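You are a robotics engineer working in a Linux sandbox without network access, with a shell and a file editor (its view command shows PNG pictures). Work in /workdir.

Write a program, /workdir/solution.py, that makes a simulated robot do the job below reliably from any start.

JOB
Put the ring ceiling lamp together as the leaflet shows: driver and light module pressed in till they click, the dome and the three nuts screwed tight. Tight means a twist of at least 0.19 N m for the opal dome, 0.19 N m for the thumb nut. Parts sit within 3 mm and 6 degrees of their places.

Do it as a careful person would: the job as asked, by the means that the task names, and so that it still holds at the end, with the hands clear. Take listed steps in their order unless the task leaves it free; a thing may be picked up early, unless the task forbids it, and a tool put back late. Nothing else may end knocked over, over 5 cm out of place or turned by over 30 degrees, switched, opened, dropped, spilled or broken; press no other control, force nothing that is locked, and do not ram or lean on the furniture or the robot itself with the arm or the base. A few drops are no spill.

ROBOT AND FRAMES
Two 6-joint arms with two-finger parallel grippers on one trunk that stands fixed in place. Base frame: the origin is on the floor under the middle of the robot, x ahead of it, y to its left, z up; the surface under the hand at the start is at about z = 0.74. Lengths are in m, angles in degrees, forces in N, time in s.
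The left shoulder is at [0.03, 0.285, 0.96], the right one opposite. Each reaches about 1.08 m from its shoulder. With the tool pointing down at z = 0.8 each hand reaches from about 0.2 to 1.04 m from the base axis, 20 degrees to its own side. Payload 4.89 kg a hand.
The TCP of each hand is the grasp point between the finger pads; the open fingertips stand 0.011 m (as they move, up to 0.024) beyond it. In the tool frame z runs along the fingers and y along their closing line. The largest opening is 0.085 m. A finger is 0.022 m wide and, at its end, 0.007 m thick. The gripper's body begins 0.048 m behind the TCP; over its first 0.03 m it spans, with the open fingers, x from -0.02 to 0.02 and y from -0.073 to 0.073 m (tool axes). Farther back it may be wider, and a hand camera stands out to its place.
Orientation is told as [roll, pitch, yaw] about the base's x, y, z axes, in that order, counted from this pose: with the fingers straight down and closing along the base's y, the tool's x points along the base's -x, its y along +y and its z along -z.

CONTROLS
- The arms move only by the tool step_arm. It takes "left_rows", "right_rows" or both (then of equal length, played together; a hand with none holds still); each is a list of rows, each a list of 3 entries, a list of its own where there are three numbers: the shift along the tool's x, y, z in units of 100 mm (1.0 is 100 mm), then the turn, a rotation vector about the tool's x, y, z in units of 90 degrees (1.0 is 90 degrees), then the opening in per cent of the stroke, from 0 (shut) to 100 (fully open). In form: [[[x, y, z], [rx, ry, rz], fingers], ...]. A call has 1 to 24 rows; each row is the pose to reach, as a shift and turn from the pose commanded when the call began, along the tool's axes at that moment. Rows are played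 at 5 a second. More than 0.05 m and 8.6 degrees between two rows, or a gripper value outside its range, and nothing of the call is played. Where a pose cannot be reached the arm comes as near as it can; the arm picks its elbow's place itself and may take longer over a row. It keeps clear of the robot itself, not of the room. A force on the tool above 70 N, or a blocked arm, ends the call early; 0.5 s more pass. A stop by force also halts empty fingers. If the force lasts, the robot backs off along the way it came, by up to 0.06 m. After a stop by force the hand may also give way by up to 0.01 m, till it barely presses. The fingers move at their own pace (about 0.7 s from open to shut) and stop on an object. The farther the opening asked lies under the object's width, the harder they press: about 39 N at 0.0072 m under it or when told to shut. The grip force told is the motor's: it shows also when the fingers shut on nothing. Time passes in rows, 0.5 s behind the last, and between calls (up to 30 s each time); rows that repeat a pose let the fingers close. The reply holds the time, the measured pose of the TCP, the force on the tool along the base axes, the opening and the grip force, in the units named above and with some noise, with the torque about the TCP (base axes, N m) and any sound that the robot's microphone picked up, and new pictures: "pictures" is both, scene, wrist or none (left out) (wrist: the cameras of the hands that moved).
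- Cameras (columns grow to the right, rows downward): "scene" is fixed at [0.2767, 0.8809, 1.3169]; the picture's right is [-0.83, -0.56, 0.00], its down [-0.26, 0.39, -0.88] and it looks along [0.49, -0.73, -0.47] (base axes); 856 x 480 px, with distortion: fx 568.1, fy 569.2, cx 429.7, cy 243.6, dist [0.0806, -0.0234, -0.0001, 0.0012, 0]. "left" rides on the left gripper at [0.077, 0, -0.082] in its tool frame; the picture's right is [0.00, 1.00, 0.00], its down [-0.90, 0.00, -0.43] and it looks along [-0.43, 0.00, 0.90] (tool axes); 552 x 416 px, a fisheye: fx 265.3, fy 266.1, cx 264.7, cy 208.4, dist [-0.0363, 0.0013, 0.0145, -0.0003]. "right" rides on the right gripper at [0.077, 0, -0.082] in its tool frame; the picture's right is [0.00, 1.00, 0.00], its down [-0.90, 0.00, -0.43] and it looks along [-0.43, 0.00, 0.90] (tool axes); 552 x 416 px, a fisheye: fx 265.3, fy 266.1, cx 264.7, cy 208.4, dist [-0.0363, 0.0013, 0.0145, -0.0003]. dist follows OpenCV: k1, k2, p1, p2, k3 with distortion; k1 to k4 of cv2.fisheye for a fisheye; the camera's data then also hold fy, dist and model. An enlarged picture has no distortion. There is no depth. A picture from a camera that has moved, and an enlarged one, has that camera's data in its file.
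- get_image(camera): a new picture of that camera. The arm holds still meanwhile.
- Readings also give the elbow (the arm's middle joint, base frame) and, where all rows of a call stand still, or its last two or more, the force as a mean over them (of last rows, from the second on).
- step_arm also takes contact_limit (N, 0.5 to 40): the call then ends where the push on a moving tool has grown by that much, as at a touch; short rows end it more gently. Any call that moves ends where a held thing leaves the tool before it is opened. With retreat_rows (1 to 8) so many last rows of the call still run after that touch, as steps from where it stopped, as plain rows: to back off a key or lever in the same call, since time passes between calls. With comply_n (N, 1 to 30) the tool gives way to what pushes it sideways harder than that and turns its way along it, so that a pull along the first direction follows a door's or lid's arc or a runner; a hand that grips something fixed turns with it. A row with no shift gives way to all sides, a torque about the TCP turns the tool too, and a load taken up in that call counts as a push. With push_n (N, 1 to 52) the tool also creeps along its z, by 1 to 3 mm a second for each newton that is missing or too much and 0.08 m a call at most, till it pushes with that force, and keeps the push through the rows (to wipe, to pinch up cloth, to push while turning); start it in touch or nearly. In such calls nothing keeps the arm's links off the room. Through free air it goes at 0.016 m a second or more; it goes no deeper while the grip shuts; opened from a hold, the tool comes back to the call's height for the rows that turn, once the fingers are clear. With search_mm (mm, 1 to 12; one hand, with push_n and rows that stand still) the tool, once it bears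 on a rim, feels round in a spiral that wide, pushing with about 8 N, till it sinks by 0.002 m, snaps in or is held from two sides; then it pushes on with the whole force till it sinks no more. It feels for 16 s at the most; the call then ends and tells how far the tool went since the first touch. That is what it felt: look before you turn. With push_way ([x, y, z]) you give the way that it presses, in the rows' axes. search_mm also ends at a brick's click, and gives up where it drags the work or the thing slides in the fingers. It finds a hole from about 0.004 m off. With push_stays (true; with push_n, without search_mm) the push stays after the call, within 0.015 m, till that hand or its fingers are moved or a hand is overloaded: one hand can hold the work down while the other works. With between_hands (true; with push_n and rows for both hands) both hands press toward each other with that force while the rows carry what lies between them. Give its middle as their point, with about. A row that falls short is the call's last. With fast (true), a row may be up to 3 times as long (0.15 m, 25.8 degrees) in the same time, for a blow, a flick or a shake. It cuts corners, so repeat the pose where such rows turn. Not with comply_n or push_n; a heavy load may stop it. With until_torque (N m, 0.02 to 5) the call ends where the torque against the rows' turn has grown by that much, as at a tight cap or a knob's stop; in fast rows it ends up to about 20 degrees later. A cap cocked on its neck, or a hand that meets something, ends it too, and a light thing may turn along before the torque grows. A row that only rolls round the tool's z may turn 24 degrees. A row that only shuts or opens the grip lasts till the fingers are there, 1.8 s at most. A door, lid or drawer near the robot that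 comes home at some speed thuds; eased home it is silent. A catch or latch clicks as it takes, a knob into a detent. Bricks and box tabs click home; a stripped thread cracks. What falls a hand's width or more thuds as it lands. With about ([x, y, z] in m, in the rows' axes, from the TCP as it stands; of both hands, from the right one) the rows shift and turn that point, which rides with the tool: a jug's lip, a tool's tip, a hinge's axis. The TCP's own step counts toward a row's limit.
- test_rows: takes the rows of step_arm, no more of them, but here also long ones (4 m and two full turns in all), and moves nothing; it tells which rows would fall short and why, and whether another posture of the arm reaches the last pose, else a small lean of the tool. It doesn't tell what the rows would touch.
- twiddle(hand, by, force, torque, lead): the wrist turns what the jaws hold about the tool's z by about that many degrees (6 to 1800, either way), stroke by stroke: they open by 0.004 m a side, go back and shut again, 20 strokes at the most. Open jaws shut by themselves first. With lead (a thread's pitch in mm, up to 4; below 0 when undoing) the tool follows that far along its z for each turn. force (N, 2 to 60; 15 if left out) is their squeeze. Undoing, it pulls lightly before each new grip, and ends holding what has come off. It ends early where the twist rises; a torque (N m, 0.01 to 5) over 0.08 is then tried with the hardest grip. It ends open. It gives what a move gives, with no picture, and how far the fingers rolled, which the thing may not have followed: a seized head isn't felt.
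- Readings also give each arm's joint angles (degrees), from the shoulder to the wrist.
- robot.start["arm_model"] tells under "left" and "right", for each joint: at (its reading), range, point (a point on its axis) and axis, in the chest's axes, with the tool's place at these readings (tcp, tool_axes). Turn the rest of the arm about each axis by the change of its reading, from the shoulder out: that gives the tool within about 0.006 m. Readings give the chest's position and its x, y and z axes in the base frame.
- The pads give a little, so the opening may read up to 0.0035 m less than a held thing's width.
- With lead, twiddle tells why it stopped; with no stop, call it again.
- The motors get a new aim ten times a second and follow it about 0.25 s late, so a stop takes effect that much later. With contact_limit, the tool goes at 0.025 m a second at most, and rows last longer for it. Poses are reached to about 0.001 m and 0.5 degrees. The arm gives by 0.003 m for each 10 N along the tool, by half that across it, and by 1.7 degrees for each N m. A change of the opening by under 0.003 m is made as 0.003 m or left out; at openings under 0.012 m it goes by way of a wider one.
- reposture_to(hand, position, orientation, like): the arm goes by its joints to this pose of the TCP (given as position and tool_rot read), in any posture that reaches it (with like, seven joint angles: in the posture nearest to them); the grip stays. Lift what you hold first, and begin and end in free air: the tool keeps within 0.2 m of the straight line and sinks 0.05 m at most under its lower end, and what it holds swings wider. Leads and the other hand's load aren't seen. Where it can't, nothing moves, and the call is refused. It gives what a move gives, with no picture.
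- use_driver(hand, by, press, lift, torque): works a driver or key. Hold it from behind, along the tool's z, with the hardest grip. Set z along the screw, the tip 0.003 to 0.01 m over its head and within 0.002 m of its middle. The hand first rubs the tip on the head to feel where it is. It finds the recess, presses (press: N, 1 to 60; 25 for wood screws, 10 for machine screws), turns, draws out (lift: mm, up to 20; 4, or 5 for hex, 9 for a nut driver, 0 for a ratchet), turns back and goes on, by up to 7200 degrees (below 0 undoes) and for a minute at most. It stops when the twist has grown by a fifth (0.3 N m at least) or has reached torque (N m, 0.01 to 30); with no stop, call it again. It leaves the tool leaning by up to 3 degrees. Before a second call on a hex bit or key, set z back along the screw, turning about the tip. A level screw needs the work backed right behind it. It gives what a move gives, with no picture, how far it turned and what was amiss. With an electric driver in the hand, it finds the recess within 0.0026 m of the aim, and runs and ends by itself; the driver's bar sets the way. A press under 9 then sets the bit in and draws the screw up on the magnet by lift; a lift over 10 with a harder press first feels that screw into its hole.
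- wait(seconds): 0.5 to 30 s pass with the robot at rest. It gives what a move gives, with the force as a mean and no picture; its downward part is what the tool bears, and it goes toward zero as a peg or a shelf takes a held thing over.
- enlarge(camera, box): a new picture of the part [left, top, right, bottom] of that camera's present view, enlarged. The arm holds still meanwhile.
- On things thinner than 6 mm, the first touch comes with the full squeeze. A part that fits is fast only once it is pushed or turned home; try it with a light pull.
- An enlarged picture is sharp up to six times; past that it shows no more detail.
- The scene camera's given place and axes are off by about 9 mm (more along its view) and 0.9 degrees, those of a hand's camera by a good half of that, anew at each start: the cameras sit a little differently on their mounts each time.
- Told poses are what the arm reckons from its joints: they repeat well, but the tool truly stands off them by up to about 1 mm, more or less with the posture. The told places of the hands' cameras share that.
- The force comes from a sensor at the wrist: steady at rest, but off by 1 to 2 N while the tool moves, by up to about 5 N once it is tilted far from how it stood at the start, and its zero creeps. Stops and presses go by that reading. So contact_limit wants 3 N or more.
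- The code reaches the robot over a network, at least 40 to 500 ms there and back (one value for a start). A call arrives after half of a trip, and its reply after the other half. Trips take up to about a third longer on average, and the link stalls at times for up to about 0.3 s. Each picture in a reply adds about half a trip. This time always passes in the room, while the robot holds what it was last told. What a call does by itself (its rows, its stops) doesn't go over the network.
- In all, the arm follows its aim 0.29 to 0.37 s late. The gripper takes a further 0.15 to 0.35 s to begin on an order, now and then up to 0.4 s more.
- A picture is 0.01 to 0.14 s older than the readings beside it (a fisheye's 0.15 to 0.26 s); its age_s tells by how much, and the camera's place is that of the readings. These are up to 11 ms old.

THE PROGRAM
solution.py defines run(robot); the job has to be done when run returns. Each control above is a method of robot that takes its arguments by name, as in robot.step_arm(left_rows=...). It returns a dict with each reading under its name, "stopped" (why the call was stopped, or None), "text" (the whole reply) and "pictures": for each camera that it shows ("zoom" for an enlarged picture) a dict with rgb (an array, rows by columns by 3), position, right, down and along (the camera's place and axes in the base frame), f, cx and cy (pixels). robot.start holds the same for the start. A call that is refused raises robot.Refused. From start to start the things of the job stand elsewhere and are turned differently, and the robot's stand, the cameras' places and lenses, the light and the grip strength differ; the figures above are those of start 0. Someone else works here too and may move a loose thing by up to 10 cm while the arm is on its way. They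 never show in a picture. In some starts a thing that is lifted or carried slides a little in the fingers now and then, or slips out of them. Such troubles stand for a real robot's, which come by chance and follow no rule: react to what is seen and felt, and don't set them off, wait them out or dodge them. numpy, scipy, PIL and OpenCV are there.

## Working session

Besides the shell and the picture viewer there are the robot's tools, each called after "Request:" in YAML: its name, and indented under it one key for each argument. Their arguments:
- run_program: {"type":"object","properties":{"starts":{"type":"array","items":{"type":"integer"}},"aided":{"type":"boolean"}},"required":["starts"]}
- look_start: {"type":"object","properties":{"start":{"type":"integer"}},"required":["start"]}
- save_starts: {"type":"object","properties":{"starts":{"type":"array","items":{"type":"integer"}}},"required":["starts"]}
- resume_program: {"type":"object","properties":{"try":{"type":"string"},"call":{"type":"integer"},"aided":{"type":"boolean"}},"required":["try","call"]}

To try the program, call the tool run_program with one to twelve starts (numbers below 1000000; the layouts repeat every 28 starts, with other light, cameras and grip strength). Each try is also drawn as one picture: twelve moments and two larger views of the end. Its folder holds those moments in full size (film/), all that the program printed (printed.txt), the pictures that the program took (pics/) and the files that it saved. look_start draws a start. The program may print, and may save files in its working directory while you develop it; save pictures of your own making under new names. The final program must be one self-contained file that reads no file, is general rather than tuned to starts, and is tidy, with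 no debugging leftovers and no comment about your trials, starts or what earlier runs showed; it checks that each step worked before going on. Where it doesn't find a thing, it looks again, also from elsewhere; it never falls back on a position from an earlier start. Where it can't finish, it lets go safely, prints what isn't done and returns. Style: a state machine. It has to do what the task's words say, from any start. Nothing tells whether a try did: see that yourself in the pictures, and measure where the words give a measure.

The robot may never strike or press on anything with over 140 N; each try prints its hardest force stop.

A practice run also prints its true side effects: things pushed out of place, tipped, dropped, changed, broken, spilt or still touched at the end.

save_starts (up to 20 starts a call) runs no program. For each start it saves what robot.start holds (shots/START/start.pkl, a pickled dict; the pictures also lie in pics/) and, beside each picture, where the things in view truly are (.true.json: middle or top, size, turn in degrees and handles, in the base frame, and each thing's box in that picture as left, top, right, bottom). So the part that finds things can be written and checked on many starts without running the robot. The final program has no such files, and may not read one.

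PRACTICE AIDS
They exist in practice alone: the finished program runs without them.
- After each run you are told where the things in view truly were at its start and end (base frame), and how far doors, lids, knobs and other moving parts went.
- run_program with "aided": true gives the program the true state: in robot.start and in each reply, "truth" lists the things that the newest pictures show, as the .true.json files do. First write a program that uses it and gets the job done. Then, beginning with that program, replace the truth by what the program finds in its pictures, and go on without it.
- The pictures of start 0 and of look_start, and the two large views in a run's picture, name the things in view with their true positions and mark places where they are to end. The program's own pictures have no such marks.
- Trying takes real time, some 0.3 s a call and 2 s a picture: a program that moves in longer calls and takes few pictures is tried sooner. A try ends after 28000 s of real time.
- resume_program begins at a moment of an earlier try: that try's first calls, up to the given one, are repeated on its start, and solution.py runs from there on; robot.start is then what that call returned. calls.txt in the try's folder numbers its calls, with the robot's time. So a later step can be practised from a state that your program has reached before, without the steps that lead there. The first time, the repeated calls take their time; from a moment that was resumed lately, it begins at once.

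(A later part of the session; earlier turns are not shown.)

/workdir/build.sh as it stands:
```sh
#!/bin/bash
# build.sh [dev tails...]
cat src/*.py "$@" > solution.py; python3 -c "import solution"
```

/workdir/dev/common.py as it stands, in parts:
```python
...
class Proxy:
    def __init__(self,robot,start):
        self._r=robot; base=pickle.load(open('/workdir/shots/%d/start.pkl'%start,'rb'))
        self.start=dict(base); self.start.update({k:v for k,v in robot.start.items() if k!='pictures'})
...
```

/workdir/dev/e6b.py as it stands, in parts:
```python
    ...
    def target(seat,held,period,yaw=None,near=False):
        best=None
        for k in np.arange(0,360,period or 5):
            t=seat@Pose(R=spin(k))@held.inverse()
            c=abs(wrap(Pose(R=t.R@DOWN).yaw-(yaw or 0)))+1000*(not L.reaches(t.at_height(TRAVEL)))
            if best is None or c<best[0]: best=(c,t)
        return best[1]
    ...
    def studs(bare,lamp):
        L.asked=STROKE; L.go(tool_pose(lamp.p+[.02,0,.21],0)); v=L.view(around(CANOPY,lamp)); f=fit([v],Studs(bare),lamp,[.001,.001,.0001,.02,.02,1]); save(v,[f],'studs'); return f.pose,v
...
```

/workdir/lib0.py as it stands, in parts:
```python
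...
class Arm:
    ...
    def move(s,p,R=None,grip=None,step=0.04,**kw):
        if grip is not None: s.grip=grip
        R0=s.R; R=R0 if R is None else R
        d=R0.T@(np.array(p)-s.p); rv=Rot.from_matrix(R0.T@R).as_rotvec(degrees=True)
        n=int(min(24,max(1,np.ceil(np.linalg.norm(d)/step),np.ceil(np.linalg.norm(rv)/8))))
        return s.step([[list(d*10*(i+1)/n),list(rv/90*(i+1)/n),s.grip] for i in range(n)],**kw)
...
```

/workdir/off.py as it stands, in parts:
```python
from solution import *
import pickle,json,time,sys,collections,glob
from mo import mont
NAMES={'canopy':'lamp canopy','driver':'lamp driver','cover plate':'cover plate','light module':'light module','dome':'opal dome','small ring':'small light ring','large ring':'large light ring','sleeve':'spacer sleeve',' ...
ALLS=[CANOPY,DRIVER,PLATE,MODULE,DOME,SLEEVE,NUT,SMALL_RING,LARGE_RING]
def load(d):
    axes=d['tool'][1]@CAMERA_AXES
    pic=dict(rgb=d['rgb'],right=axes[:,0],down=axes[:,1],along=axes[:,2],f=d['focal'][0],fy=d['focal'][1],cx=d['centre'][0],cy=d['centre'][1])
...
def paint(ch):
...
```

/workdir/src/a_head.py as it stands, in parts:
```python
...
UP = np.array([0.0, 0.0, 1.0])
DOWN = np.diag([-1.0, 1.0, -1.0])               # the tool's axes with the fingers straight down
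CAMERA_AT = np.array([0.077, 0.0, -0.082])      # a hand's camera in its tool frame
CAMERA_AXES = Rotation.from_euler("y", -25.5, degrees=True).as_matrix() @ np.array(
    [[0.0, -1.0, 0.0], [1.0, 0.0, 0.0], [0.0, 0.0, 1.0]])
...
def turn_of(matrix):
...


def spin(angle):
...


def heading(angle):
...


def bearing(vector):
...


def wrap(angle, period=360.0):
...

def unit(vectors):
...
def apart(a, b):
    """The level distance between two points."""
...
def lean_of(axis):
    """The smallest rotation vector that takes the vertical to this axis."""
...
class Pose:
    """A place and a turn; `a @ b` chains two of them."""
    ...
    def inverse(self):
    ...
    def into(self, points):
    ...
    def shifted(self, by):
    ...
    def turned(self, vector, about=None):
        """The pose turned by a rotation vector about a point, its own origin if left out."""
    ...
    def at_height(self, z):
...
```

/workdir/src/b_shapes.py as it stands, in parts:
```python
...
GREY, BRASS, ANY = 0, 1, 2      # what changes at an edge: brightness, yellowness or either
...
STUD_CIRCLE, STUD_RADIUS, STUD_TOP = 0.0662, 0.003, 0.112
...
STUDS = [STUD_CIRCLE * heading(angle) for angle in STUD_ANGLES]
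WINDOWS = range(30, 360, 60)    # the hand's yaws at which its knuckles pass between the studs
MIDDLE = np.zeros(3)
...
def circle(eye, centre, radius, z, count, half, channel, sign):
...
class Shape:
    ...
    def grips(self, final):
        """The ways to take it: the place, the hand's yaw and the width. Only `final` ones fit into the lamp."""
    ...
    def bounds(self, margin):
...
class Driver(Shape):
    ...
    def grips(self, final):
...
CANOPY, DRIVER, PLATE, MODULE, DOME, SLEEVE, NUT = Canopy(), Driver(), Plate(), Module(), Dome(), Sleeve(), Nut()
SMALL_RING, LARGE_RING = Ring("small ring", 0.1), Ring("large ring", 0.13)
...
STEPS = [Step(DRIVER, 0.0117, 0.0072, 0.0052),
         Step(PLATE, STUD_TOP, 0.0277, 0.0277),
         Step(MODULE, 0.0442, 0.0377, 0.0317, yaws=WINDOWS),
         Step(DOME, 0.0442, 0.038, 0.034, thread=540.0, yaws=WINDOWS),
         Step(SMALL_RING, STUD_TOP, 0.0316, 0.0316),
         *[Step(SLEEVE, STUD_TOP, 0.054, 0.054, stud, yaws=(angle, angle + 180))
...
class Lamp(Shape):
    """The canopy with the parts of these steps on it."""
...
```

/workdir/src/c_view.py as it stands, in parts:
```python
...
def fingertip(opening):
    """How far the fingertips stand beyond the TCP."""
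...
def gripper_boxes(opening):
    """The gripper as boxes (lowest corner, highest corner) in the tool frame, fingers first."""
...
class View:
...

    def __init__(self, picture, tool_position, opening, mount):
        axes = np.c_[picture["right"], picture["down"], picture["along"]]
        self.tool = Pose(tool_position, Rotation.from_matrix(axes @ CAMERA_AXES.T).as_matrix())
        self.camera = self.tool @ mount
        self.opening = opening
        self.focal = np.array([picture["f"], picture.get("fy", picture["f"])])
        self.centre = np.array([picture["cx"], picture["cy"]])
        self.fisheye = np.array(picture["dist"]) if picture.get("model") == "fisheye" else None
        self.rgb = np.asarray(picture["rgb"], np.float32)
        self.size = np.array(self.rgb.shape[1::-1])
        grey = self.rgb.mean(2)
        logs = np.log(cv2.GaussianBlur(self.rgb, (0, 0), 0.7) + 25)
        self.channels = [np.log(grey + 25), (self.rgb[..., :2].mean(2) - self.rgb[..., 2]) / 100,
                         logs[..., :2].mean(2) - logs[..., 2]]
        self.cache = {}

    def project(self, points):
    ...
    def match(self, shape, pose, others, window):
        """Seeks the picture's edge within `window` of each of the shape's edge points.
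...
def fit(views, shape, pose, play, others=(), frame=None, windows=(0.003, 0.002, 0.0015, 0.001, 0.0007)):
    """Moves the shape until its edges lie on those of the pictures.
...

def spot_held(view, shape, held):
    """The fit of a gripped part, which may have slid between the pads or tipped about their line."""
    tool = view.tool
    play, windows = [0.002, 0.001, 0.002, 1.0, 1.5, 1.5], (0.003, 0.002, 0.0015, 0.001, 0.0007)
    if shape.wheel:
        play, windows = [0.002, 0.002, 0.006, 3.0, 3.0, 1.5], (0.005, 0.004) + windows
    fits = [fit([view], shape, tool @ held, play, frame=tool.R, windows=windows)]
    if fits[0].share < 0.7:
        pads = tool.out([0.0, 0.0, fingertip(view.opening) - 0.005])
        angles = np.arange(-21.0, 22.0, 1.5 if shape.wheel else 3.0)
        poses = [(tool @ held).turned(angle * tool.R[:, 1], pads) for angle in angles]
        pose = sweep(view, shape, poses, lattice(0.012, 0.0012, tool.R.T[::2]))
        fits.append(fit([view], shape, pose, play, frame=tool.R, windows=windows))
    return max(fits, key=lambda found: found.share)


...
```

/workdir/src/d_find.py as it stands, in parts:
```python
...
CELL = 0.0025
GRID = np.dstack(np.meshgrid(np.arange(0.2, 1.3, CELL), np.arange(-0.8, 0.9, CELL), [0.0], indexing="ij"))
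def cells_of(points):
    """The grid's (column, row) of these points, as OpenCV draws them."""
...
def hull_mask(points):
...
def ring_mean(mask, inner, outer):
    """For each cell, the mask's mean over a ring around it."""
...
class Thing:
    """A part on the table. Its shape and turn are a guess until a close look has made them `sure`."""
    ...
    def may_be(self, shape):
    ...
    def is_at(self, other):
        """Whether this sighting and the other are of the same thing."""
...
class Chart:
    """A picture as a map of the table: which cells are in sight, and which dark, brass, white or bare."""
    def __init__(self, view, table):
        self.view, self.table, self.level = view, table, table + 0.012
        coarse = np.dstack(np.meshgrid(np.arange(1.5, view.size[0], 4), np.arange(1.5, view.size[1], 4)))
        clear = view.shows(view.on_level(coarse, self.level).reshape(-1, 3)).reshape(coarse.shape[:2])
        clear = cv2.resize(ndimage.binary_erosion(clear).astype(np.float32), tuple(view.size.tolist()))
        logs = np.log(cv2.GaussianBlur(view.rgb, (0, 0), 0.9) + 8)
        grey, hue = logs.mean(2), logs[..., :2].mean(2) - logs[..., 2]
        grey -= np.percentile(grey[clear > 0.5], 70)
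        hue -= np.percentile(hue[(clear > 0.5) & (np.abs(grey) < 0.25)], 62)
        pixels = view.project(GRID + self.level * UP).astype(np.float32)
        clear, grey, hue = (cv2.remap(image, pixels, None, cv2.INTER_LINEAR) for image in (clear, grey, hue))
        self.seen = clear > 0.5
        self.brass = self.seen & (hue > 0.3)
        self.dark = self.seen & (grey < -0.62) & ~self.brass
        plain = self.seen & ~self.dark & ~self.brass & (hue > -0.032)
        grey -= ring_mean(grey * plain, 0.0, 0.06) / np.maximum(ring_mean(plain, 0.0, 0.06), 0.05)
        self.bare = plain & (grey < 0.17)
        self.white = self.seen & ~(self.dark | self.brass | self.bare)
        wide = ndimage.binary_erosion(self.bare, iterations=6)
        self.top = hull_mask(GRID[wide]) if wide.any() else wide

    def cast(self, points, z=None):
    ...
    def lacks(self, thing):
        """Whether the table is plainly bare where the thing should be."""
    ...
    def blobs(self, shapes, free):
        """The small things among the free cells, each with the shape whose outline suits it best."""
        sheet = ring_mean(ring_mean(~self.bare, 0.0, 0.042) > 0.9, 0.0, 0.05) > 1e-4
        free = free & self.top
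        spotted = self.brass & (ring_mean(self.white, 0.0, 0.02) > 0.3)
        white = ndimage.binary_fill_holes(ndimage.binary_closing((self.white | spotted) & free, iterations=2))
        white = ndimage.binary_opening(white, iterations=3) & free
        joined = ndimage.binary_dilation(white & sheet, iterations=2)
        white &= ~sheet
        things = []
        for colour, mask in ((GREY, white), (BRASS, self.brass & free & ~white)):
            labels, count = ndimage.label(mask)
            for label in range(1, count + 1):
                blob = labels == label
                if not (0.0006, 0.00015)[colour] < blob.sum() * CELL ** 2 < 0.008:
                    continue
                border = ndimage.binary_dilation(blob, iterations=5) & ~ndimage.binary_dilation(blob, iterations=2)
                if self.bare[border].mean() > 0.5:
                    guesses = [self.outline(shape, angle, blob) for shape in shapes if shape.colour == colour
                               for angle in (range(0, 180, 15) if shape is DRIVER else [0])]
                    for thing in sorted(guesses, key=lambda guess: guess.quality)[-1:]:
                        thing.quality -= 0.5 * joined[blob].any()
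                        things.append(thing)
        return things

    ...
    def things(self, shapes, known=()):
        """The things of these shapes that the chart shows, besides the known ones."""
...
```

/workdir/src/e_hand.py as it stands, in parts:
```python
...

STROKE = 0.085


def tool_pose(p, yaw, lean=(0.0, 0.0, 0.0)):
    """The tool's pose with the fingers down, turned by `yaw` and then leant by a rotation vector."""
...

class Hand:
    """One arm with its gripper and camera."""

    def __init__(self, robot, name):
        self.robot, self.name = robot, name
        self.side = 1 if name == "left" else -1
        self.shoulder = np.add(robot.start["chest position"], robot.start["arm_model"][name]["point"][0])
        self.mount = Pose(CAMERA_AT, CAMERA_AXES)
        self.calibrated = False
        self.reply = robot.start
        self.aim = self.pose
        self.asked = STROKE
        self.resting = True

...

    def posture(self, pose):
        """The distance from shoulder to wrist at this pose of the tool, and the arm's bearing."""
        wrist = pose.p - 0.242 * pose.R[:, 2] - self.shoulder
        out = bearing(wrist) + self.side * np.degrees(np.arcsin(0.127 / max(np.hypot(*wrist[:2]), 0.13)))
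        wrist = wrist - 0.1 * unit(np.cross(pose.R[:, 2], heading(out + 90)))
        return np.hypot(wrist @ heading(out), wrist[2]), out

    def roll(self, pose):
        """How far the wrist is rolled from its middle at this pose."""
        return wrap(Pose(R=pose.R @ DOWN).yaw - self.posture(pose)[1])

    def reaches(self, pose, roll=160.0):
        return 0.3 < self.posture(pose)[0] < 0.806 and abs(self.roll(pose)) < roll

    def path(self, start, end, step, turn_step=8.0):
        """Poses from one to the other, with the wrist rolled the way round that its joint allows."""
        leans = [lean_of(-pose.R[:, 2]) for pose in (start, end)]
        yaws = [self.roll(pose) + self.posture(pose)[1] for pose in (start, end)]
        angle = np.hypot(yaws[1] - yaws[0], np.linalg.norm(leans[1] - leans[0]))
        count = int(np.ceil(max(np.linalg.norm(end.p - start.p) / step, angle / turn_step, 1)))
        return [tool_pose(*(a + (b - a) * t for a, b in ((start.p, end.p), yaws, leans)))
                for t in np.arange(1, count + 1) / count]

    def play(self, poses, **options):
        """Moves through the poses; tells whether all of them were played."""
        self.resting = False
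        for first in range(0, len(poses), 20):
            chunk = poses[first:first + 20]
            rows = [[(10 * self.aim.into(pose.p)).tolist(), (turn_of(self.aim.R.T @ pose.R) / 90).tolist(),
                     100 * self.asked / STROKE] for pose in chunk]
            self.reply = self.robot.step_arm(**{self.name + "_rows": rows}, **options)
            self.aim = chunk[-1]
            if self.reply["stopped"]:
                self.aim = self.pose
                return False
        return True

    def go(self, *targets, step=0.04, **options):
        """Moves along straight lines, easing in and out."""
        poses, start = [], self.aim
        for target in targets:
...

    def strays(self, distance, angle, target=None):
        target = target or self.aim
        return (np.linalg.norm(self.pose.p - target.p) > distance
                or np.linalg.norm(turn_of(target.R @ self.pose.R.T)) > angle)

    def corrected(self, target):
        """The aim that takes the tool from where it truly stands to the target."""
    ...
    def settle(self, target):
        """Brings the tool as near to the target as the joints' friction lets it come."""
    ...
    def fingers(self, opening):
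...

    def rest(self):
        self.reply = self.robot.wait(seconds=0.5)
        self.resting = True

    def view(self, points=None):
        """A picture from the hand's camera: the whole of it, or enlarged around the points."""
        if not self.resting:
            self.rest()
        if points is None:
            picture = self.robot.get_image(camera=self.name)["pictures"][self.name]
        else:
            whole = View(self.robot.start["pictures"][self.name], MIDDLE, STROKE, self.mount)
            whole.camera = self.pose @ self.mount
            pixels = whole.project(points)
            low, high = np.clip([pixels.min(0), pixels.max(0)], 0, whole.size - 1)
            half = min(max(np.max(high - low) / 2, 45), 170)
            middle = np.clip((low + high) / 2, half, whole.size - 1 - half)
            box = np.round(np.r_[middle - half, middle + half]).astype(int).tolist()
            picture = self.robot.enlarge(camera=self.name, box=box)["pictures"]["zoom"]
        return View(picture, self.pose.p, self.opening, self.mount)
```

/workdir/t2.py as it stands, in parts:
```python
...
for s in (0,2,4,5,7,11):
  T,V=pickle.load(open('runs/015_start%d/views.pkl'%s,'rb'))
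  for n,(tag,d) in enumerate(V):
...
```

View /workdir/v/m.png

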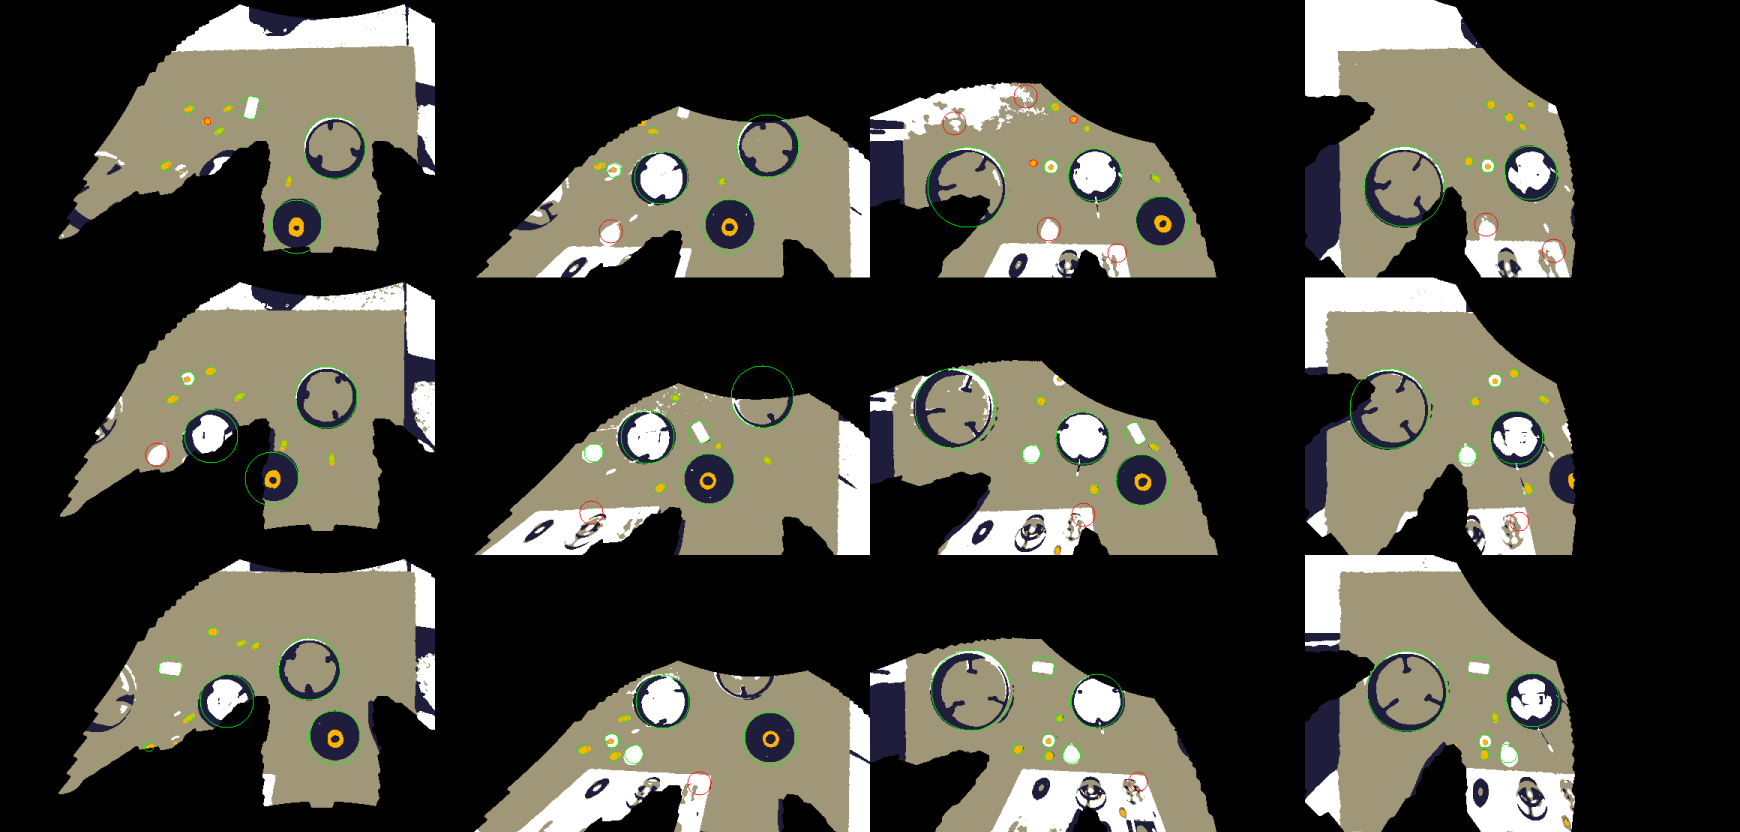

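```bash
cd /workdir && python3 - <<'E'
s=open('src/d_find.py').read()
s=s.replace('''        sheet = ring_mean(ring_mean(~self.bare, 0.0, 0.042) > 0.9, 0.0, 0.05) > 1e-4
''','''        sheet = ring_mean(ring_mean(self.open, 0.0, 0.042) < 0.02, 0.0, 0.046) > 1e-4
''')
s=s.replace('''        wide = ndimage.binary_erosion(self.bare, iterations=6)
        self.top = hull_mask(GRID[wide]) if wide.any() else wide
''','''        wide = ndimage.binary_erosion(self.bare, iterations=5)
        self.open = ndimage.binary_dilation(wide, iterations=5)
        self.top = hull_mask(GRID[wide]) if wide.any() else wide
''')
s=s.replace("if self.bare[border].mean() > 0.5:","if self.bare[border].mean() > 0.5 and self.open[border].mean() > 0.25:")
open('src/d_find.py','w').write(s)
E
./build.sh dev/common.py && python3 t.py 0
```

```text
{'lamp canopy': (6, 8, np.float64(1.42)), 'cover plate': (6, 9, np.float64(1.39)), 'small light ring': (6, 10, np.float64(1.4)), 'large light ring': (6, 14, np.float64(1.26)), 'spacer sleeve': (18, 10, np.float64(0.15)), 'lamp driver': (6, 10, np.float64(0.27)), 'light module': (6, 9, np.float64(0.23)), 'opal dome': (6, 11, np.float64(-0.42)), 'thumb nut': (17, 9, np.float64(0.19))}
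0/2 none>driver q-0.66; 0/3 none>driver q-0.81; 0 thumb nut>sleeve q0.29; 2/1 none>driver q-0.36; 5/0 none>driver q-0.57; 5/3 none>driver q-0.93; 7/3 none>driver q-0.92
```

```bash
cd /workdir && python3 - <<'E'
s=open('src/d_find.py').read()
s=s.replace('''        wide = ndimage.binary_erosion(self.bare, iterations=5)
        self.open = ndimage.binary_dilation(wide, iterations=5)
''','''        self.open = ndimage.binary_opening(self.bare, iterations=3)
        wide = ndimage.binary_erosion(self.bare, iterations=6)
''')
open('src/d_find.py','w').write(s)

s=open('src/e_hand.py').read()
s=s.replace('''class Hand:
''','''def gripper_points(opening):
    """Points on the gripper's skin in the tool frame, and how much room to spare each one needs."""
    points, spare = [], []
    for index, (low, high) in enumerate(gripper_boxes(opening)):
        box = np.array(list(itertools.product(*(np.linspace(a, b, int((b - a) / 0.012) + 2)
                                                for a, b in zip(low, high)))))
        skin = box[np.any((box == low) | (box == high), 1)]
        points.append(skin)
        spare.append(np.full(len(skin), 0.006 * (index >= 12)))
    return np.vstack(points), np.concatenate(spare)


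class Stopped(Exception):
    """A move through free air ended early."""


class Hand:
''')
s=s.replace("        self.calibrated = False\n","        self.calibrated = False\n        self.parked = False\n")
a=s.index('    def posture('); b=s.index('    def path(')
s=s[:a]+'''    def posture(self, pose):
        """The arm's bearing at this pose of the tool, and its joints from the hand to the forearm's end."""
        last = pose.p - 0.242 * pose.R[:, 2] - self.shoulder
        out = bearing(last) + self.side * np.degrees(np.arcsin(0.127 / max(np.hypot(*last[:2]), 0.13)))
        middle = last - 0.1 * unit(np.cross(pose.R[:, 2], heading(out + 90)))
        return out, np.array([last, middle, (middle @ heading(out)) * heading(out) + middle[2] * UP])

    def stretch(self, pose):
        """The distance from the shoulder to the forearm's end."""
        return float(np.linalg.norm(self.posture(pose)[1][2]))

    def roll(self, pose):
        """How far the wrist is rolled from its middle at this pose."""
        return wrap(Pose(R=pose.R @ DOWN).yaw - self.posture(pose)[0])

    def reaches(self, pose, stretch=0.806):
        return 0.3 < self.stretch(pose) < stretch and abs(self.roll(pose)) < ROLL

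    def body(self, pose, skin):
        """Points of the gripper and the wrist at this pose, and the room that each one needs."""
        joints = self.posture(pose)[1]
        joints = np.vstack([joints, np.outer([0.9, 0.8, 0.7], joints[2])]) + self.shoulder
        return np.vstack([pose.out(skin[0]), joints]), np.r_[skin[1], np.full(len(joints), 0.065)]

    def facing(self, point, lean, aside=0.0):
        """The tool at this point with its camera on the robot's side, or turned `aside`, and leaning outward."""
        out = bearing(point - self.shoulder)
        return tool_pose(point, out + aside, -lean * heading(out + 90))

    def viewpoint(self, point, height, aside=0.0, least_lean=0, ahead=0.015):
        """A pose within reach from which the camera looks down on the point, the TCP this high above it."""
        for lean in range(least_lean, 61, 5):
            pose = self.facing(point, lean, aside)
            pose = pose.shifted(-pose.R @ [ahead, 0.0, height / np.cos(np.radians(lean))])
            pose = pose.at_height(point[2] + height)
            if self.reaches(pose, 0.8):
                break
        return pose

'''+s[b:]
s=s.replace("self.roll(pose) + self.posture(pose)[1] for","self.roll(pose) + self.posture(pose)[0] for")
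s=s.replace("STROKE = 0.085\n","STROKE = 0.085      # the fingers' largest opening\nROLL = 162.0        # how far the wrist may roll either way\n")
s=s.replace('''        self.resting = False
        for first''','''        self.resting = self.parked = False
        for first''')
s=s.replace('''            self.aim = chunk[-1]
''','''            self.aim = chunk[-1].at_height(self.pose.p[2]) if "push_n" in options else chunk[-1]
''')
s=s.replace('''    def strays(''','''    def move(self, *targets, step=0.04):
        if not self.go(*targets, step=step):
            raise Stopped

    def strays(''')
s=s.replace('''    def rest(self):''','''    def holds(self, width):
        return self.asked == 0 and -0.0045 < self.opening - width < 0.004

    def rest(self):''')
open('src/e_hand.py','w').write(s)
E
cat > src/f_bench.py <<'E'


# ---------------------------------------------------------------------------------------------
# What is known of the table, and where a hand has room on it
# ---------------------------------------------------------------------------------------------

TRAVEL = 0.17       # the TCP's height above the table on its way, with what it holds clear of the studs
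FAR_STUD = 0.885    # how far from the left shoulder a stud may stand


class Grasp:
    """How a hand takes a thing. From a `final` grasp the thing can go straight into the lamp."""

    def __init__(self, hand, pose, width, final):
        self.hand, self.pose, self.width, self.final = hand, pose, width, final
        self.opening = min(width + 0.018, STROKE)


class Bench:
    """The table's height, the cells known to be its top, the lamp and the loose things."""

    def __init__(self, shoulder):
        self.shoulder = shoulder
        self.table = 0.74
        self.top = np.zeros(GRID.shape[:2], bool)
        self.beyond = np.zeros(GRID.shape[:2])
        self.lamp = None
        self.things = []

    def others(self, thing=None, sure=False):
        return [other for other in self.things + [self.lamp]
                if other not in (None, thing) and (other.sure or not sure)]

    def note(self, view, shapes):
        """Takes in a whole picture: which things are gone and which are new."""
        chart = Chart(view, self.table)
        self.things = [thing for thing in self.things if not chart.lacks(thing)]
        for new in chart.things(shapes, self.others(sure=True)):
            same = [thing for thing in self.things if new.is_at(thing)]
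            if all(not thing.sure and thing.quality < new.quality for thing in same):
                new.failed_looks = max([thing.failed_looks for thing in same], default=0)
                self.things = [thing for thing in self.things if thing not in same] + [new]
        self.top |= chart.open
        top = self.top.copy()
        for thing in self.others():
            if thing.quality > -0.2:
                top |= hull_mask(thing.pose.out(thing.shape.bounds(0.004)))
        top = ndimage.binary_fill_holes(ndimage.binary_closing(top, iterations=6))
        self.beyond = CELL * (ndimage.distance_transform_edt(~top) - ndimage.distance_transform_edt(top))

    def candidates(self, shape):
        """The things that may be of this shape, the likeliest first."""
        return sorted((thing for thing in self.things if thing.may_be(shape) and thing.failed_looks < 2),
                      key=lambda thing: thing.failed_looks - thing.sure - thing.quality - 0.4 * (thing.shape is shape))

    def gaps(self, points, without):
        """How far each point is from the nearest thing; all that is not the table's top counts as a steep bank."""
        beyond = ndimage.map_coordinates(self.beyond, cells_of(points).T[::-1], order=0, mode="nearest")
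        gaps = 0.5 * (points[:, 2] - self.table) - 0.87 * beyond
        for thing in self.others(without):
            local = thing.pose.into(points)
            near = np.hypot(local[:, 0], local[:, 1]) < thing.shape.radius + 0.09
            near &= local[:, 2] < thing.shape.height + 0.09
            for centre, inner, outer, _, high in thing.shape.tubes if near.any() else ():
                off = np.hypot(local[near, 0] - centre[0], local[near, 1] - centre[1])
                gap = np.maximum(np.maximum(off - outer, inner - off), local[near, 2] - high)
                gaps[near] = np.minimum(gaps[near], gap - 0.004 * (not thing.sure))
        return gaps

    def clearance(self, hand, pose, skin, without):
        """The least room that the hand has at this pose; less than none where it is out of reach."""
        if not (hand.reaches(pose) and hand.reaches(pose.at_height(self.table + TRAVEL))):
            return -np.inf
        points, spare = hand.body(pose, skin)
        if np.min(points[:, 2] - spare) < self.table + 0.001:
            return -np.inf
        return float(np.min(self.gaps(points, without) - spare))

    def grasp(self, hand, thing, pose, final, lean=0, least=0.003):
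        """The roomiest grasp of the thing at this pose with the tool leaning so far, if there is one."""
        shape, skins, best, least_cost = thing.shape, {}, None, np.inf
        tips = shape.tips if final else min(shape.tips, 0.008) + 0.01 * np.sin(np.radians(lean))
        for (place, yaw, width), tilt in itertools.product(shape.grips(final), {lean, -lean}):
            yaw += pose.yaw
            tool = tool_pose(pose.out(place) + (tips + 0.004 * np.cos(np.radians(lean))) * UP, yaw, tilt * heading(yaw + 90))
            grasp = Grasp(hand, tool.shifted(-tool.R[:, 2] * (fingertip(width) - 0.004)), width, final)
            if width not in skins:
                skins[width] = gripper_points(grasp.opening)
            room = self.clearance(hand, grasp.pose, skins[width], thing)
            cost = abs(hand.roll(grasp.pose)) / 180 - min(room, 0.016) / 0.008 + 3 * hand.stretch(grasp.pose)
            if room > least and cost < least_cost:
                best, least_cost = grasp, cost
        return best

    def plan(self, hands, thing, final):
        """A final grasp if one is asked for and can be had, else the most upright one of either hand."""
        tries = [(hands[0], True, 0)] * final + [(hand, False, lean) for lean in range(0, 51, 5) for hand in hands]
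        for least, (hand, last, lean) in itertools.product((0.004, 0.001), tries):
            grasp = self.grasp(hand, thing, thing.pose, last, lean, least)
            if grasp:
                return grasp
        return None

    def lamp_shift(self):
        """How the lamp has to be drawn to bring all its studs within reach."""
        excess = max(apart(stud, self.shoulder) for stud in self.lamp.pose.out(STUDS)) - FAR_STUD
        return (excess + 0.005) * (excess > 0) * heading(bearing(self.shoulder - self.lamp.pose.p))

    def in_the_way(self, shape):
        """The things in the lamp's path, and those that no hand could take from under this next part."""
        shift, found = self.lamp_shift(), []
        for thing in self.things:
            off = min(apart(thing.pose.p, self.lamp.pose.p + shift * t) for t in (0.0, 0.5, 1.0))
            blocks = shift.any() and off < min(apart(thing.pose.p, self.lamp.pose.p), CANOPY.radius + thing.shape.radius + 0.015)
            shaded = isinstance(shape, Ring) and not thing.shape.wheel and off < shape.radius + 0.04
            if (blocks or shaded) and thing.failed_looks < 2:
                found.append(thing)
        return found

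    def lying_on(self, plate):
        return [thing for thing in self.things if thing is not plate and thing.failed_looks < 2
                and apart(thing.pose.p, plate.pose.p) < plate.shape.radius + thing.shape.radius + 0.01 * (not thing.sure)]

    def free_place(self, thing, hand, left, held):
        """The tool's pose that stands the held thing on a free place, where the left hand can take it well."""
        places = GRID[::8, ::8].reshape(-1, 3) + self.table * UP
        places = places[np.linalg.norm((places - self.shoulder)[:, :2], axis=1) < 0.85 + 0.06 * isinstance(thing.shape, Ring)]
        room = self.gaps(places + 0.003 * UP, thing) - thing.shape.radius
        for middle in (self.lamp.pose.p, self.lamp.pose.p + self.lamp_shift()):
            room = np.minimum(room, np.linalg.norm(places - middle, axis=1) - thing.shape.radius - 0.15)
        now = hand.pose @ held
        costs = np.linalg.norm((places - now.p)[:, :2], axis=1) + 5 * np.maximum(0.05 - room, 0)
        skin = gripper_points(min(hand.opening + 0.016, STROKE))
        for index in np.argsort(costs):
            pose = Pose(places[index], spin(now.yaw))
            tool = pose @ held.inverse()
            if room[index] > 0.02 and self.clearance(hand, tool, skin, thing) > 0.006:
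                if self.grasp(left, thing, pose, True, least=0.008):
                    return tool
        return None
E
cat > src/g_job.py <<'E'


# ---------------------------------------------------------------------------------------------
# The state machine
# ---------------------------------------------------------------------------------------------

class State(enum.Enum):
    """Each state is named after the method of Job that does its work and returns the next state."""
    SURVEY = enum.auto()        # look over the table
    CALIBRATE = enum.auto()     # find where the cameras sit on the hands
    CHOOSE = enum.auto()        # decide which thing to handle next
    DRAW_LAMP = enum.auto()     # slide the lamp to within reach
    LOOK = enum.auto()          # make sure of a thing from close by
    PICK = enum.auto()          # grip it and lift it
    SET_DOWN = enum.auto()      # stand it on a free place
    ALIGN = enum.auto()         # bring it over its seat
    LOWER = enum.auto()         # lower it until it rests
    PRESS = enum.auto()         # press it till it clicks
    TURN = enum.auto()          # screw it in by one stroke
    REGRIP = enum.auto()        # let go, roll the wrist back and grip again
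    TIGHTEN = enum.auto()       # screw it to its torque
    RELEASE = enum.auto()       # let go and draw the hand out
    INSPECT = enum.auto()       # find the lamp and see that the part sits
    RECOVER = enum.auto()       # get clear after a move was stopped
    FINISH = enum.auto()        # let go of anything held and take the hands away
    END = enum.auto()


PATIENCE = collections.defaultdict(lambda: 30, {State.SURVEY: 4, State.CALIBRATE: 6, State.DRAW_LAMP: 4,
                                                State.LOWER: 8, State.PRESS: 4, State.RECOVER: 8})

# Where the TCP goes to look over the table, and how far it leans outward there.
OUTLOOKS = [("left", (0.55, 0.42, 1.08), 0), ("left", (0.82, 0.36, 1.03), 10), ("left", (0.8, 0.03, 1.03), 12),
            ("left", (0.6, -0.12, 1.05), 8)]
MORE_OUTLOOKS = [("left", (0.5, 0.1, 1.05), 0), ("left", (0.75, 0.65, 1.0), 10), ("left", (0.85, 0.2, 0.98), 20),
                 ("right", (0.85, -0.15, 0.98), 20), ("right", (0.6, -0.35, 1.05), 0)]


class Job:
    """Builds the lamp. A state that is entered too often for one step ends the job."""

    def __init__(self, robot):
        self.robot = robot
        self.left, self.right = Hand(robot, "left"), Hand(robot, "right")
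        self.hand = self.left               # the hand at work
        self.bench = Bench(self.left.shoulder)
        self.done = 0                       # how many steps are done
        self.thing = None                   # the thing being handled
        self.aside = False                  # whether it is only to be moved out of the way
        self.grasp = None                   # how it is gripped
        self.held = None                    # its pose in the tool frame, while it is gripped
        self.target = None                  # the tool's pose with the part in its seat
        self.begin_step()

    def begin_step(self):
        self.visits = collections.Counter()
        self.placed = False                 # whether the part was left in the lamp
        self.fixed = False                  # whether it has clicked or is tight
        self.turned = 0.0                   # how far it is screwed in
        self.snug = False                   # whether its thread has begun to resist

    def run(self):
        state = State.SURVEY
        while state is not State.END:
            self.visits[state] += 1
            if self.visits[state] > PATIENCE[state]:
                state = State.FINISH
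            state = self.enter(state)
        if self.done < len(STEPS):
            print("Not done:", ", ".join(step.shape.name for step in STEPS[self.done:]))

    def enter(self, state):
        try:
            return getattr(self, state.name.lower())()
        except (Stopped, self.robot.Refused):
            return State.END if state is State.FINISH else State.RECOVER

    @property
    def step(self):
        return STEPS[self.done]

    @property
    def missing(self):
        """The shapes that are still on the table."""
        shapes = [CANOPY] * (self.bench.lamp is None) + [step.shape for step in STEPS[self.done:]]
        return list(dict.fromkeys(shapes))

    @property
    def ceiling(self):
        return self.bench.table + TRAVEL

    # Moves and looks that several states share ------------------------------------------------

    def travel(self, hand, target):
        """Goes up, across and down."""
        way = [hand.aim.at_height(self.ceiling)] * bool(hand.aim.p[2] < self.ceiling - 0.005)
        way += [target.at_height(self.ceiling)] * bool(target.p[2] < self.ceiling - 0.005)
        hand.move(*way, target)

    def park(self, hand):
        if not hand.parked:
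            self.travel(hand, tool_pose([0.42, 0.6 * hand.side, 1.08], 0.0))
            hand.parked = True

    def use(self, hand):
        """Takes the other hand out of the way."""
        self.park(self.right if hand is self.left else self.left)
        self.hand = hand
        return hand

    def look_from(self, hand, pose, points=None):
        if hand.aim.p[2] < self.ceiling - 0.005:
            hand.move(hand.aim.at_height(self.ceiling))
        if self.held is None:
            hand.asked = STROKE
        self.travel(hand, pose)
        return hand.view(points)

    def measure_hold(self):
        """Sees how the thing sits in the fingers; tells whether it still does."""
        hand, shape = self.hand, self.thing.shape
        if not hand.holds(self.grasp.width):
            return False
        view = hand.view(None if shape.wheel else (hand.pose @ self.held).out(shape.bounds(0.008)))
        found = spot_held(view, shape, self.held)
        if found.share > 0.5:
            self.held = view.tool.inverse() @ found.pose
        return True

    def let_go(self, slack):
        hand = self.hand
        hand.fingers(max(hand.opening, self.grasp.width) + slack)
        self.held = None

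    def find_lamp(self, view, reach, steps):
        """The lamp's pose from the parts on it, made exact by its studs' bare ends; None if it isn't there."""
        lamp, others = Lamp(STEPS[:steps]), [(self.thing.shape, view.tool @ self.held)] if self.held else []
        rough = spot(view, lamp, self.bench.lamp.pose, reach, others, turned=reach > 0.02, rise=0.0001)
        if lamp.studs.studs:
            exact = fit([view], lamp.studs, rough.pose, [0.001, 0.001, 0.0001, 0.02, 0.02, 0.7], others,
                        windows=(0.0015, 0.001, 0.0007))
            if rough.share > 0.4 and exact.share > 0.6:
                return Pose(exact.pose.p, spin(exact.pose.yaw)).at_height(self.bench.table)
        return Pose(rough.pose.p, spin(rough.pose.yaw)).at_height(self.bench.table) if rough.share > 0.55 else None

    def seating(self, near=None):
        """The tool's pose that has the held part in its seat: the handiest one, or the one next to `near`."""
        hand, step, lamp = self.left, self.step, self.bench.lamp.pose
        seat, poses = lamp @ step.seat, []
        for yaw in step.yaws:
            axes = tool_pose(MIDDLE, lamp.yaw + yaw).R
            tilt = lean_of(axes @ self.held.R[:, 2])
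            axes = turn(-tilt * (np.linalg.norm(tilt) > 2.0)) @ axes
            poses.append(Pose(seat.p - axes @ self.held.p, axes))
        if not step.yaws:
            poses = [seat.turned(angle * UP) @ self.held.inverse() for angle in np.arange(0.0, 360.0, step.shape.period)]
        if near:
            return min(poses, key=lambda pose: np.linalg.norm(pose.R - near.R))
        wanted = 150.0 if step.thread else 0.0
        return min(poses, key=lambda pose: abs(hand.roll(pose) - wanted) / 300 + hand.stretch(pose) * 3
                   + 9 * (not hand.reaches(pose.at_height(self.ceiling))))

    def twist(self, angle, pace, **options):
        """Turns the gripped part clockwise about its own axis; tells whether a stop ended the turn."""
        hand = self.left
        start, part = hand.roll(hand.pose), hand.aim @ self.held
        count = int(np.ceil(abs(angle) / pace))
        poses = [hand.aim.turned(-angle * k / count * part.R[:, 2], part.p) for k in range(1, count + 1)]
        free = hand.play(poses, **options)
        self.turned += start - hand.roll(hand.pose)
        return not free

    # The states -------------------------------------------------------------------------------

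    def survey(self):
        again = self.visits[State.SURVEY] > 1 or self.done > 0
        for thing in self.bench.things:
            thing.sure, thing.failed_looks = False, 0
        for name, point, lean in OUTLOOKS + MORE_OUTLOOKS * again:
            hand = self.use(getattr(self, name))
            aside = 40.0 * wrap(self.visits[State.SURVEY] - 1, 3)
            self.bench.note(self.look_from(hand, hand.facing(np.array(point), lean, aside)), self.missing)
        return State.CHOOSE if self.left.calibrated and self.right.calibrated else State.CALIBRATE

    def calibrate(self):
        hand, shape = (self.right, LARGE_RING) if self.left.calibrated else (self.left, CANOPY)
        thing = next(iter(self.bench.candidates(shape)), None)
        if thing is None:
            return State.SURVEY
        self.use(hand)
        height, views = (0.19 if shape is CANOPY else 0.21), []
        for aside, lean in ((0.0, 15), (90.0, 0), (-100.0, 0)):
            pose = hand.viewpoint(thing.pose.p, height, aside, lean, -0.03)
            views.append(self.look_from(hand, pose, thing.pose.out(shape.bounds(0.012)) if shape is CANOPY else None))
            if len(views) == 1:
                found = spot(views[0], shape, thing.pose, 0.03, rise=0.004)
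                if found.share < 0.45:
                    return State.SURVEY
                thing.pose = Pose(found.pose.p, spin(found.pose.yaw)).at_height(self.bench.table)
        mount, found = calibrate(views, shape, thing.pose, hand.mount)
        if found.share < 0.55:
            return State.CALIBRATE
        hand.mount, hand.calibrated = mount, True
        if shape is CANOPY:
            self.bench.table = found.pose.p[2]
            self.bench.things.remove(thing)
            self.bench.lamp = Thing(Lamp([]), Pose(found.pose.p, spin(found.pose.yaw)), 1.0, True)
            return State.CALIBRATE
        thing.pose, thing.sure = found.pose, True
        return State.CHOOSE

    def choose(self):
        if self.done == len(STEPS):
            return State.FINISH
        blocking = self.bench.in_the_way(self.step.shape)
        if not blocking and self.bench.lamp_shift().any():
            return State.DRAW_LAMP
        candidates = self.bench.candidates(self.step.shape)
        if not blocking and candidates and self.step.shape is PLATE:
            blocking = self.bench.lying_on(candidates[0])
        if not blocking + candidates:
            return State.SURVEY
        self.thing, self.aside = (blocking + candidates)[0], bool(blocking)
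        return State.LOOK

    def draw_lamp(self):
        hand, shift = self.use(self.left), self.bench.lamp_shift()
        stud = min(self.bench.lamp.pose.out(STUDS), key=lambda point: apart(point, hand.shoulder))
        grip = hand.facing(stud + (STUD_TOP - 0.008 + fingertip(2 * STUD_RADIUS)) * UP, 0, 90.0)
        hand.asked = 0.04
        self.travel(hand, grip.at_height(self.ceiling))
        if hand.go(grip, step=0.005, contact_limit=5):
            hand.fingers(0.0)
            if hand.opening > STUD_RADIUS:
                hand.go(hand.aim.shifted(shift), step=0.005)
        hand.fingers(0.04)
        return State.INSPECT

    def look(self):
        bench, thing = self.bench, self.thing
        hands = sorted((self.left, self.right), key=lambda hand: apart(thing.pose.p, hand.shoulder) + 0.1 * hand.side * -1)
        hand = self.use(self.left if apart(thing.pose.p, self.left.shoulder) < 0.97 else hands[0])
        height, aside = (0.22 if thing.shape.wheel else TRAVEL), 70.0 * thing.failed_looks
        view = self.look_from(hand, hand.viewpoint(thing.pose.p, height, aside))
        bench.note(view, self.missing)
        thing = min((other for other in bench.things if other.is_at(thing)), default=None,
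                    key=lambda other: apart(other.pose.p, thing.pose.p))
        if thing is None:
            return State.CHOOSE
        if not thing.shape.wheel:
            view = hand.view(thing.pose.out((DRIVER if thing.shape.colour == GREY else NUT).bounds(0.02)))
        shapes = [shape for shape in self.missing if shape is thing.shape or
                  not (shape.wheel or thing.shape.wheel) and shape.colour == thing.shape.colour]
        upright = Pose(thing.pose.p).at_height(bench.table)
        found = max((spot(view, shape, upright, 0.016, bench.others(thing, sure=True)) for shape in shapes),
                    key=lambda guess: guess.share)
        if found.share < 0.55:
            thing.sure = False
            thing.failed_looks += 1
            return State.CHOOSE
        thing.shape, thing.pose, thing.sure, thing.quality = found.shape, found.pose, True, max(thing.quality, 0.0)
        self.thing = thing
        if self.aside:
            return State.PICK
        return State.PICK if thing.shape is self.step.shape and not (thing.shape is PLATE and bench.lying_on(thing)) else State.CHOOSE

    def pick(self):
        bench, thing = self.bench, self.thing
        grasp = self.grasp = bench.plan((self.left, self.right), thing, not self.aside)
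        if grasp is None:
            neighbours = [other for other in bench.things if other is not thing and other.failed_looks < 2]
            if not neighbours:
                return State.FINISH
            self.thing = min(neighbours, key=lambda other: apart(other.pose.p, thing.pose.p) - other.shape.radius)
            self.aside = True
            return State.LOOK
        hand = self.use(grasp.hand)
        hand.asked = max(grasp.opening, 0.06)
        self.travel(hand, grasp.pose.at_height(self.ceiling))
        view = hand.view(None if thing.shape.wheel else thing.pose.out(thing.shape.bounds(0.012)))
        found = spot(view, thing.shape, thing.pose, 0.005, bench.others(thing, sure=True), turned=False)
        if found.share < 0.5:
            thing.sure = False
            return State.LOOK
        moved = found.pose.p - thing.pose.p
        grip = grasp.pose.shifted(moved * [1, 1, 0])
        thing.pose, hand.asked = found.pose, grasp.opening
        hand.move(grip.shifted(0.05 * UP))
        if not hand.go(grip, step=0.005, contact_limit=6):
            thing.sure = False
            return State.LOOK
        hand.settle(grip)
        hand.fingers(0.0)
        self.held = hand.pose.inverse() @ thing.pose
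        if hand.holds(grasp.width):
            hand.move(hand.aim.shifted(0.045 * UP), step=0.015)
            if self.measure_hold():
                bench.things.remove(thing)
                return State.ALIGN if grasp.final else State.SET_DOWN
        self.let_go(0.016)
        thing.sure = False
        return State.LOOK

    def set_down(self):
        hand, thing = self.hand, self.thing
        tool = self.bench.free_place(thing, hand, self.left, self.held)
        if tool is None:
            return State.FINISH
        self.travel(hand, tool.shifted(0.02 * UP))
        place = tool @ self.held
        if not self.measure_hold():
            raise Stopped
        tool = place @ self.held.inverse()
        hand.move(tool.shifted(0.012 * UP))
        if hand.go(tool.shifted(0.004 * UP), step=0.004, contact_limit=4):
            hand.go(tool.shifted(-0.006 * UP), step=0.001, contact_limit=4)
        self.let_go(0.016)
        hand.move(hand.aim.shifted(0.03 * UP), step=0.01)
        thing.pose = place
        self.bench.things.append(thing)
        return State.CHOOSE

    def align(self):
        hand, bench = self.left, self.bench
        self.target = self.seating()
        if bench.lamp_shift().any() or Pose(R=self.target.R @ DOWN).tilt > 5.0:
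            return State.SET_DOWN
        self.travel(hand, self.target.at_height(self.ceiling))
        if not self.measure_hold():
            raise Stopped
        if self.step.shape is PLATE:
            return State.LOWER if self.visits[State.LOWER] % 3 < 2 else State.SET_DOWN
        lamp = self.find_lamp(hand.view(), 0.005, self.done)
        if lamp is None:
            return State.INSPECT
        if apart(lamp.out(self.step.seat.p), bench.lamp.pose.out(self.step.seat.p)) > 0.001:
            bench.lamp.pose = lamp
        return State.LOWER

    def lower(self):
        hand, step = self.left, self.step

        def above(foot):
            return self.target.shifted((foot - step.seat.p[2]) * UP)

        self.target = self.seating(self.target)
        hand.move(self.target.at_height(self.ceiling))
        clear = hand.go(above(step.mouth + 0.005), step=0.005, contact_limit=5)
        if clear:
            if not self.measure_hold():
                raise Stopped
            self.target = self.seating(self.target)
            hand.settle(above(step.mouth + 0.004))
            entered = max(step.mouth - 0.005, step.rest + 0.003)
            for foot, pace in ((entered, 0.001), (step.rest + 0.003, 0.004), (step.rest - 0.004, 0.001)):
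                if not hand.go(hand.corrected(above(foot)), step=pace, contact_limit=5):
                    break
        if not hand.holds(self.grasp.width):
            raise Stopped
        if hand.pose.p[2] > above(step.rest + 0.002).p[2]:
            hand.move(hand.aim.at_height(self.ceiling), step=0.01)
            return State.ALIGN
        self.placed = True
        if step.thread:
            axis = self.bench.lamp.pose.out(step.seat.p)
            self.held = hand.pose.inverse() @ Pose(axis).at_height(self.bench.table + step.rest)
            return State.TURN
        return State.PRESS if step.clicks else State.RELEASE

    def press(self):
        hand, step, lamp = self.left, self.step, self.bench.lamp.pose
        top = lamp.out(step.seat.p + (step.shape.height + fingertip(0.0)) * UP)
        if self.held is None:
            home = min((tool_pose(top, lamp.yaw + yaw) for yaw in WINDOWS), key=lambda pose: abs(hand.roll(pose)))
            hand.fingers(0.0)
            self.travel(hand, home.at_height(self.ceiling))
            hand.go(home.shifted(0.012 * UP), step=0.005, contact_limit=5)
            hand.go(home.shifted(-0.002 * UP), step=0.002, contact_limit=5)
        for push in (20, 26) if self.held else (25, 35):
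            hand.play([hand.aim] * 8, push_n=push)
            self.fixed = "snap" in hand.reply["text"]
            if self.fixed:
                break
        if self.held is None:
            self.fixed |= abs(hand.pose.p[2] - top[2]) < 0.001
            hand.move(hand.aim.at_height(self.ceiling), step=0.02)
            return State.INSPECT
        return State.RELEASE

    def turn(self):
        hand, step = self.left, self.step
        first = self.turned == 0
        angle = min(60 * ((hand.roll(hand.aim) + ROLL) // 60), 120 if first and step.shape is NUT else 300)
        pace = 23.0 if step.shape is NUT and not first else 8.0
        before = self.turned
        self.snug = self.twist(angle, pace, push_n=4 if step.shape is NUT else 6, until_torque=0.15)
        if not hand.holds(step.shape.width):
            raise Stopped
        if self.snug and first and self.turned < 0.5 * step.thread:
            self.twist(-min(self.turned - before + 30, ROLL - hand.roll(hand.aim)), 8.0)
            self.turned, self.snug, self.placed = 0.0, False, False
            hand.go(hand.aim.at_height(self.ceiling), step=0.002, contact_limit=6)
            return State.ALIGN
        return State.REGRIP if self.turned < 1.5 * step.thread else State.RELEASE

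    def regrip(self):
        hand, step, lamp = self.left, self.step, self.bench.lamp.pose
        shape = step.shape
        foot = np.interp(self.turned, [0.0, step.thread], [step.rest, step.seat.p[2]])
        above = foot + shape.tips + fingertip(shape.width)
        centre = lamp.out(step.seat.p).copy()
        centre[2] = self.bench.table + above
        grip = max((pose for pose in (tool_pose(centre, lamp.yaw + yaw) for yaw in step.yaws) if hand.reaches(pose)),
                   key=hand.roll)
        lift = 0.03 * (shape is DOME) * UP
        if self.held is None:
            hand.asked = shape.width + shape.slack
            self.travel(hand, grip.at_height(self.ceiling))
        else:
            self.let_go(shape.slack)
            hand.move(hand.aim.shifted(lift), step=0.015)
            angle = hand.roll(grip) - hand.roll(hand.aim)
            count = int(abs(angle) // 23) + 1
            if not hand.play([hand.aim @ Pose(R=spin(-angle * k / count)) for k in range(1, count + 1)]):
                raise Stopped
        if hand.aim.p[2] > grip.p[2] + 0.005:
            hand.move(grip.at_height(hand.aim.p[2]))
            if not hand.go(grip, step=0.005, contact_limit=6):
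                raise Stopped
        hand.settle(grip)
        hand.fingers(0.0)
        self.grasp = Grasp(hand, grip, shape.width, True)
        self.held = Pose([0.0, 0.0, above - foot], DOWN)
        if not hand.holds(shape.width):
            return State.RELEASE
        return State.TIGHTEN if self.snug else State.TURN

    def tighten(self):
        self.fixed = self.snug = self.twist(60.0, 3.0, push_n=5, until_torque=0.22)
        return State.RELEASE if self.fixed else State.REGRIP

    def release(self):
        self.let_go(self.step.shape.slack)
        self.left.move(self.left.aim.at_height(self.ceiling), step=0.015)
        return State.INSPECT

    def inspect(self):
        hand, bench, step = self.use(self.left), self.bench, self.step
        steps = self.done + self.placed
        for attempt in range(4):
            pose = hand.viewpoint(bench.lamp.pose.p, 0.21 + 0.03 * attempt, 45.0 * wrap(attempt, 3))
            view = self.look_from(hand, pose, bench.lamp.pose.out(Lamp(STEPS[:steps]).bounds(0.004)))
            lamp = self.find_lamp(view, 0.005, steps)
            if lamp:
                break
            bench.lamp.pose = self.find_lamp(hand.view(), 0.12, steps) or bench.lamp.pose
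        else:
            return State.FINISH
        bench.lamp.pose = lamp
        if self.held:
            return State.ALIGN
        seat = lamp @ step.seat
        found = spot(view, step.shape, seat, 0.0, [bench.lamp], turned=step.shape is NUT, rise=0.004)
        off = found.pose.p - seat.p
        self.placed = found.share > 0.55 and apart(off, MIDDLE) < 0.0025 and found.pose.tilt < 5.0
        if not self.placed:
            self.fixed, self.turned = False, 0.0
            return State.CHOOSE
        if (step.clicks or step.thread) and not self.fixed:
            return State.PRESS if step.clicks else State.REGRIP
        self.done += 1
        bench.lamp.shape = Lamp(STEPS[:self.done])
        self.begin_step()
        return State.CHOOSE

    def recover(self):
        hand = self.hand
        hand.rest()
        hand.aim = hand.pose
        if self.held and (self.placed or not hand.holds(self.grasp.width)):
            self.let_go(self.thing.shape.slack)
        if hand.aim.p[2] < self.ceiling:
            hand.go(hand.aim.at_height(self.ceiling), step=0.005, contact_limit=15)
        if self.held:
            if self.thing in self.bench.things:
                self.bench.things.remove(self.thing)
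            return State.ALIGN if self.grasp.final else State.SET_DOWN
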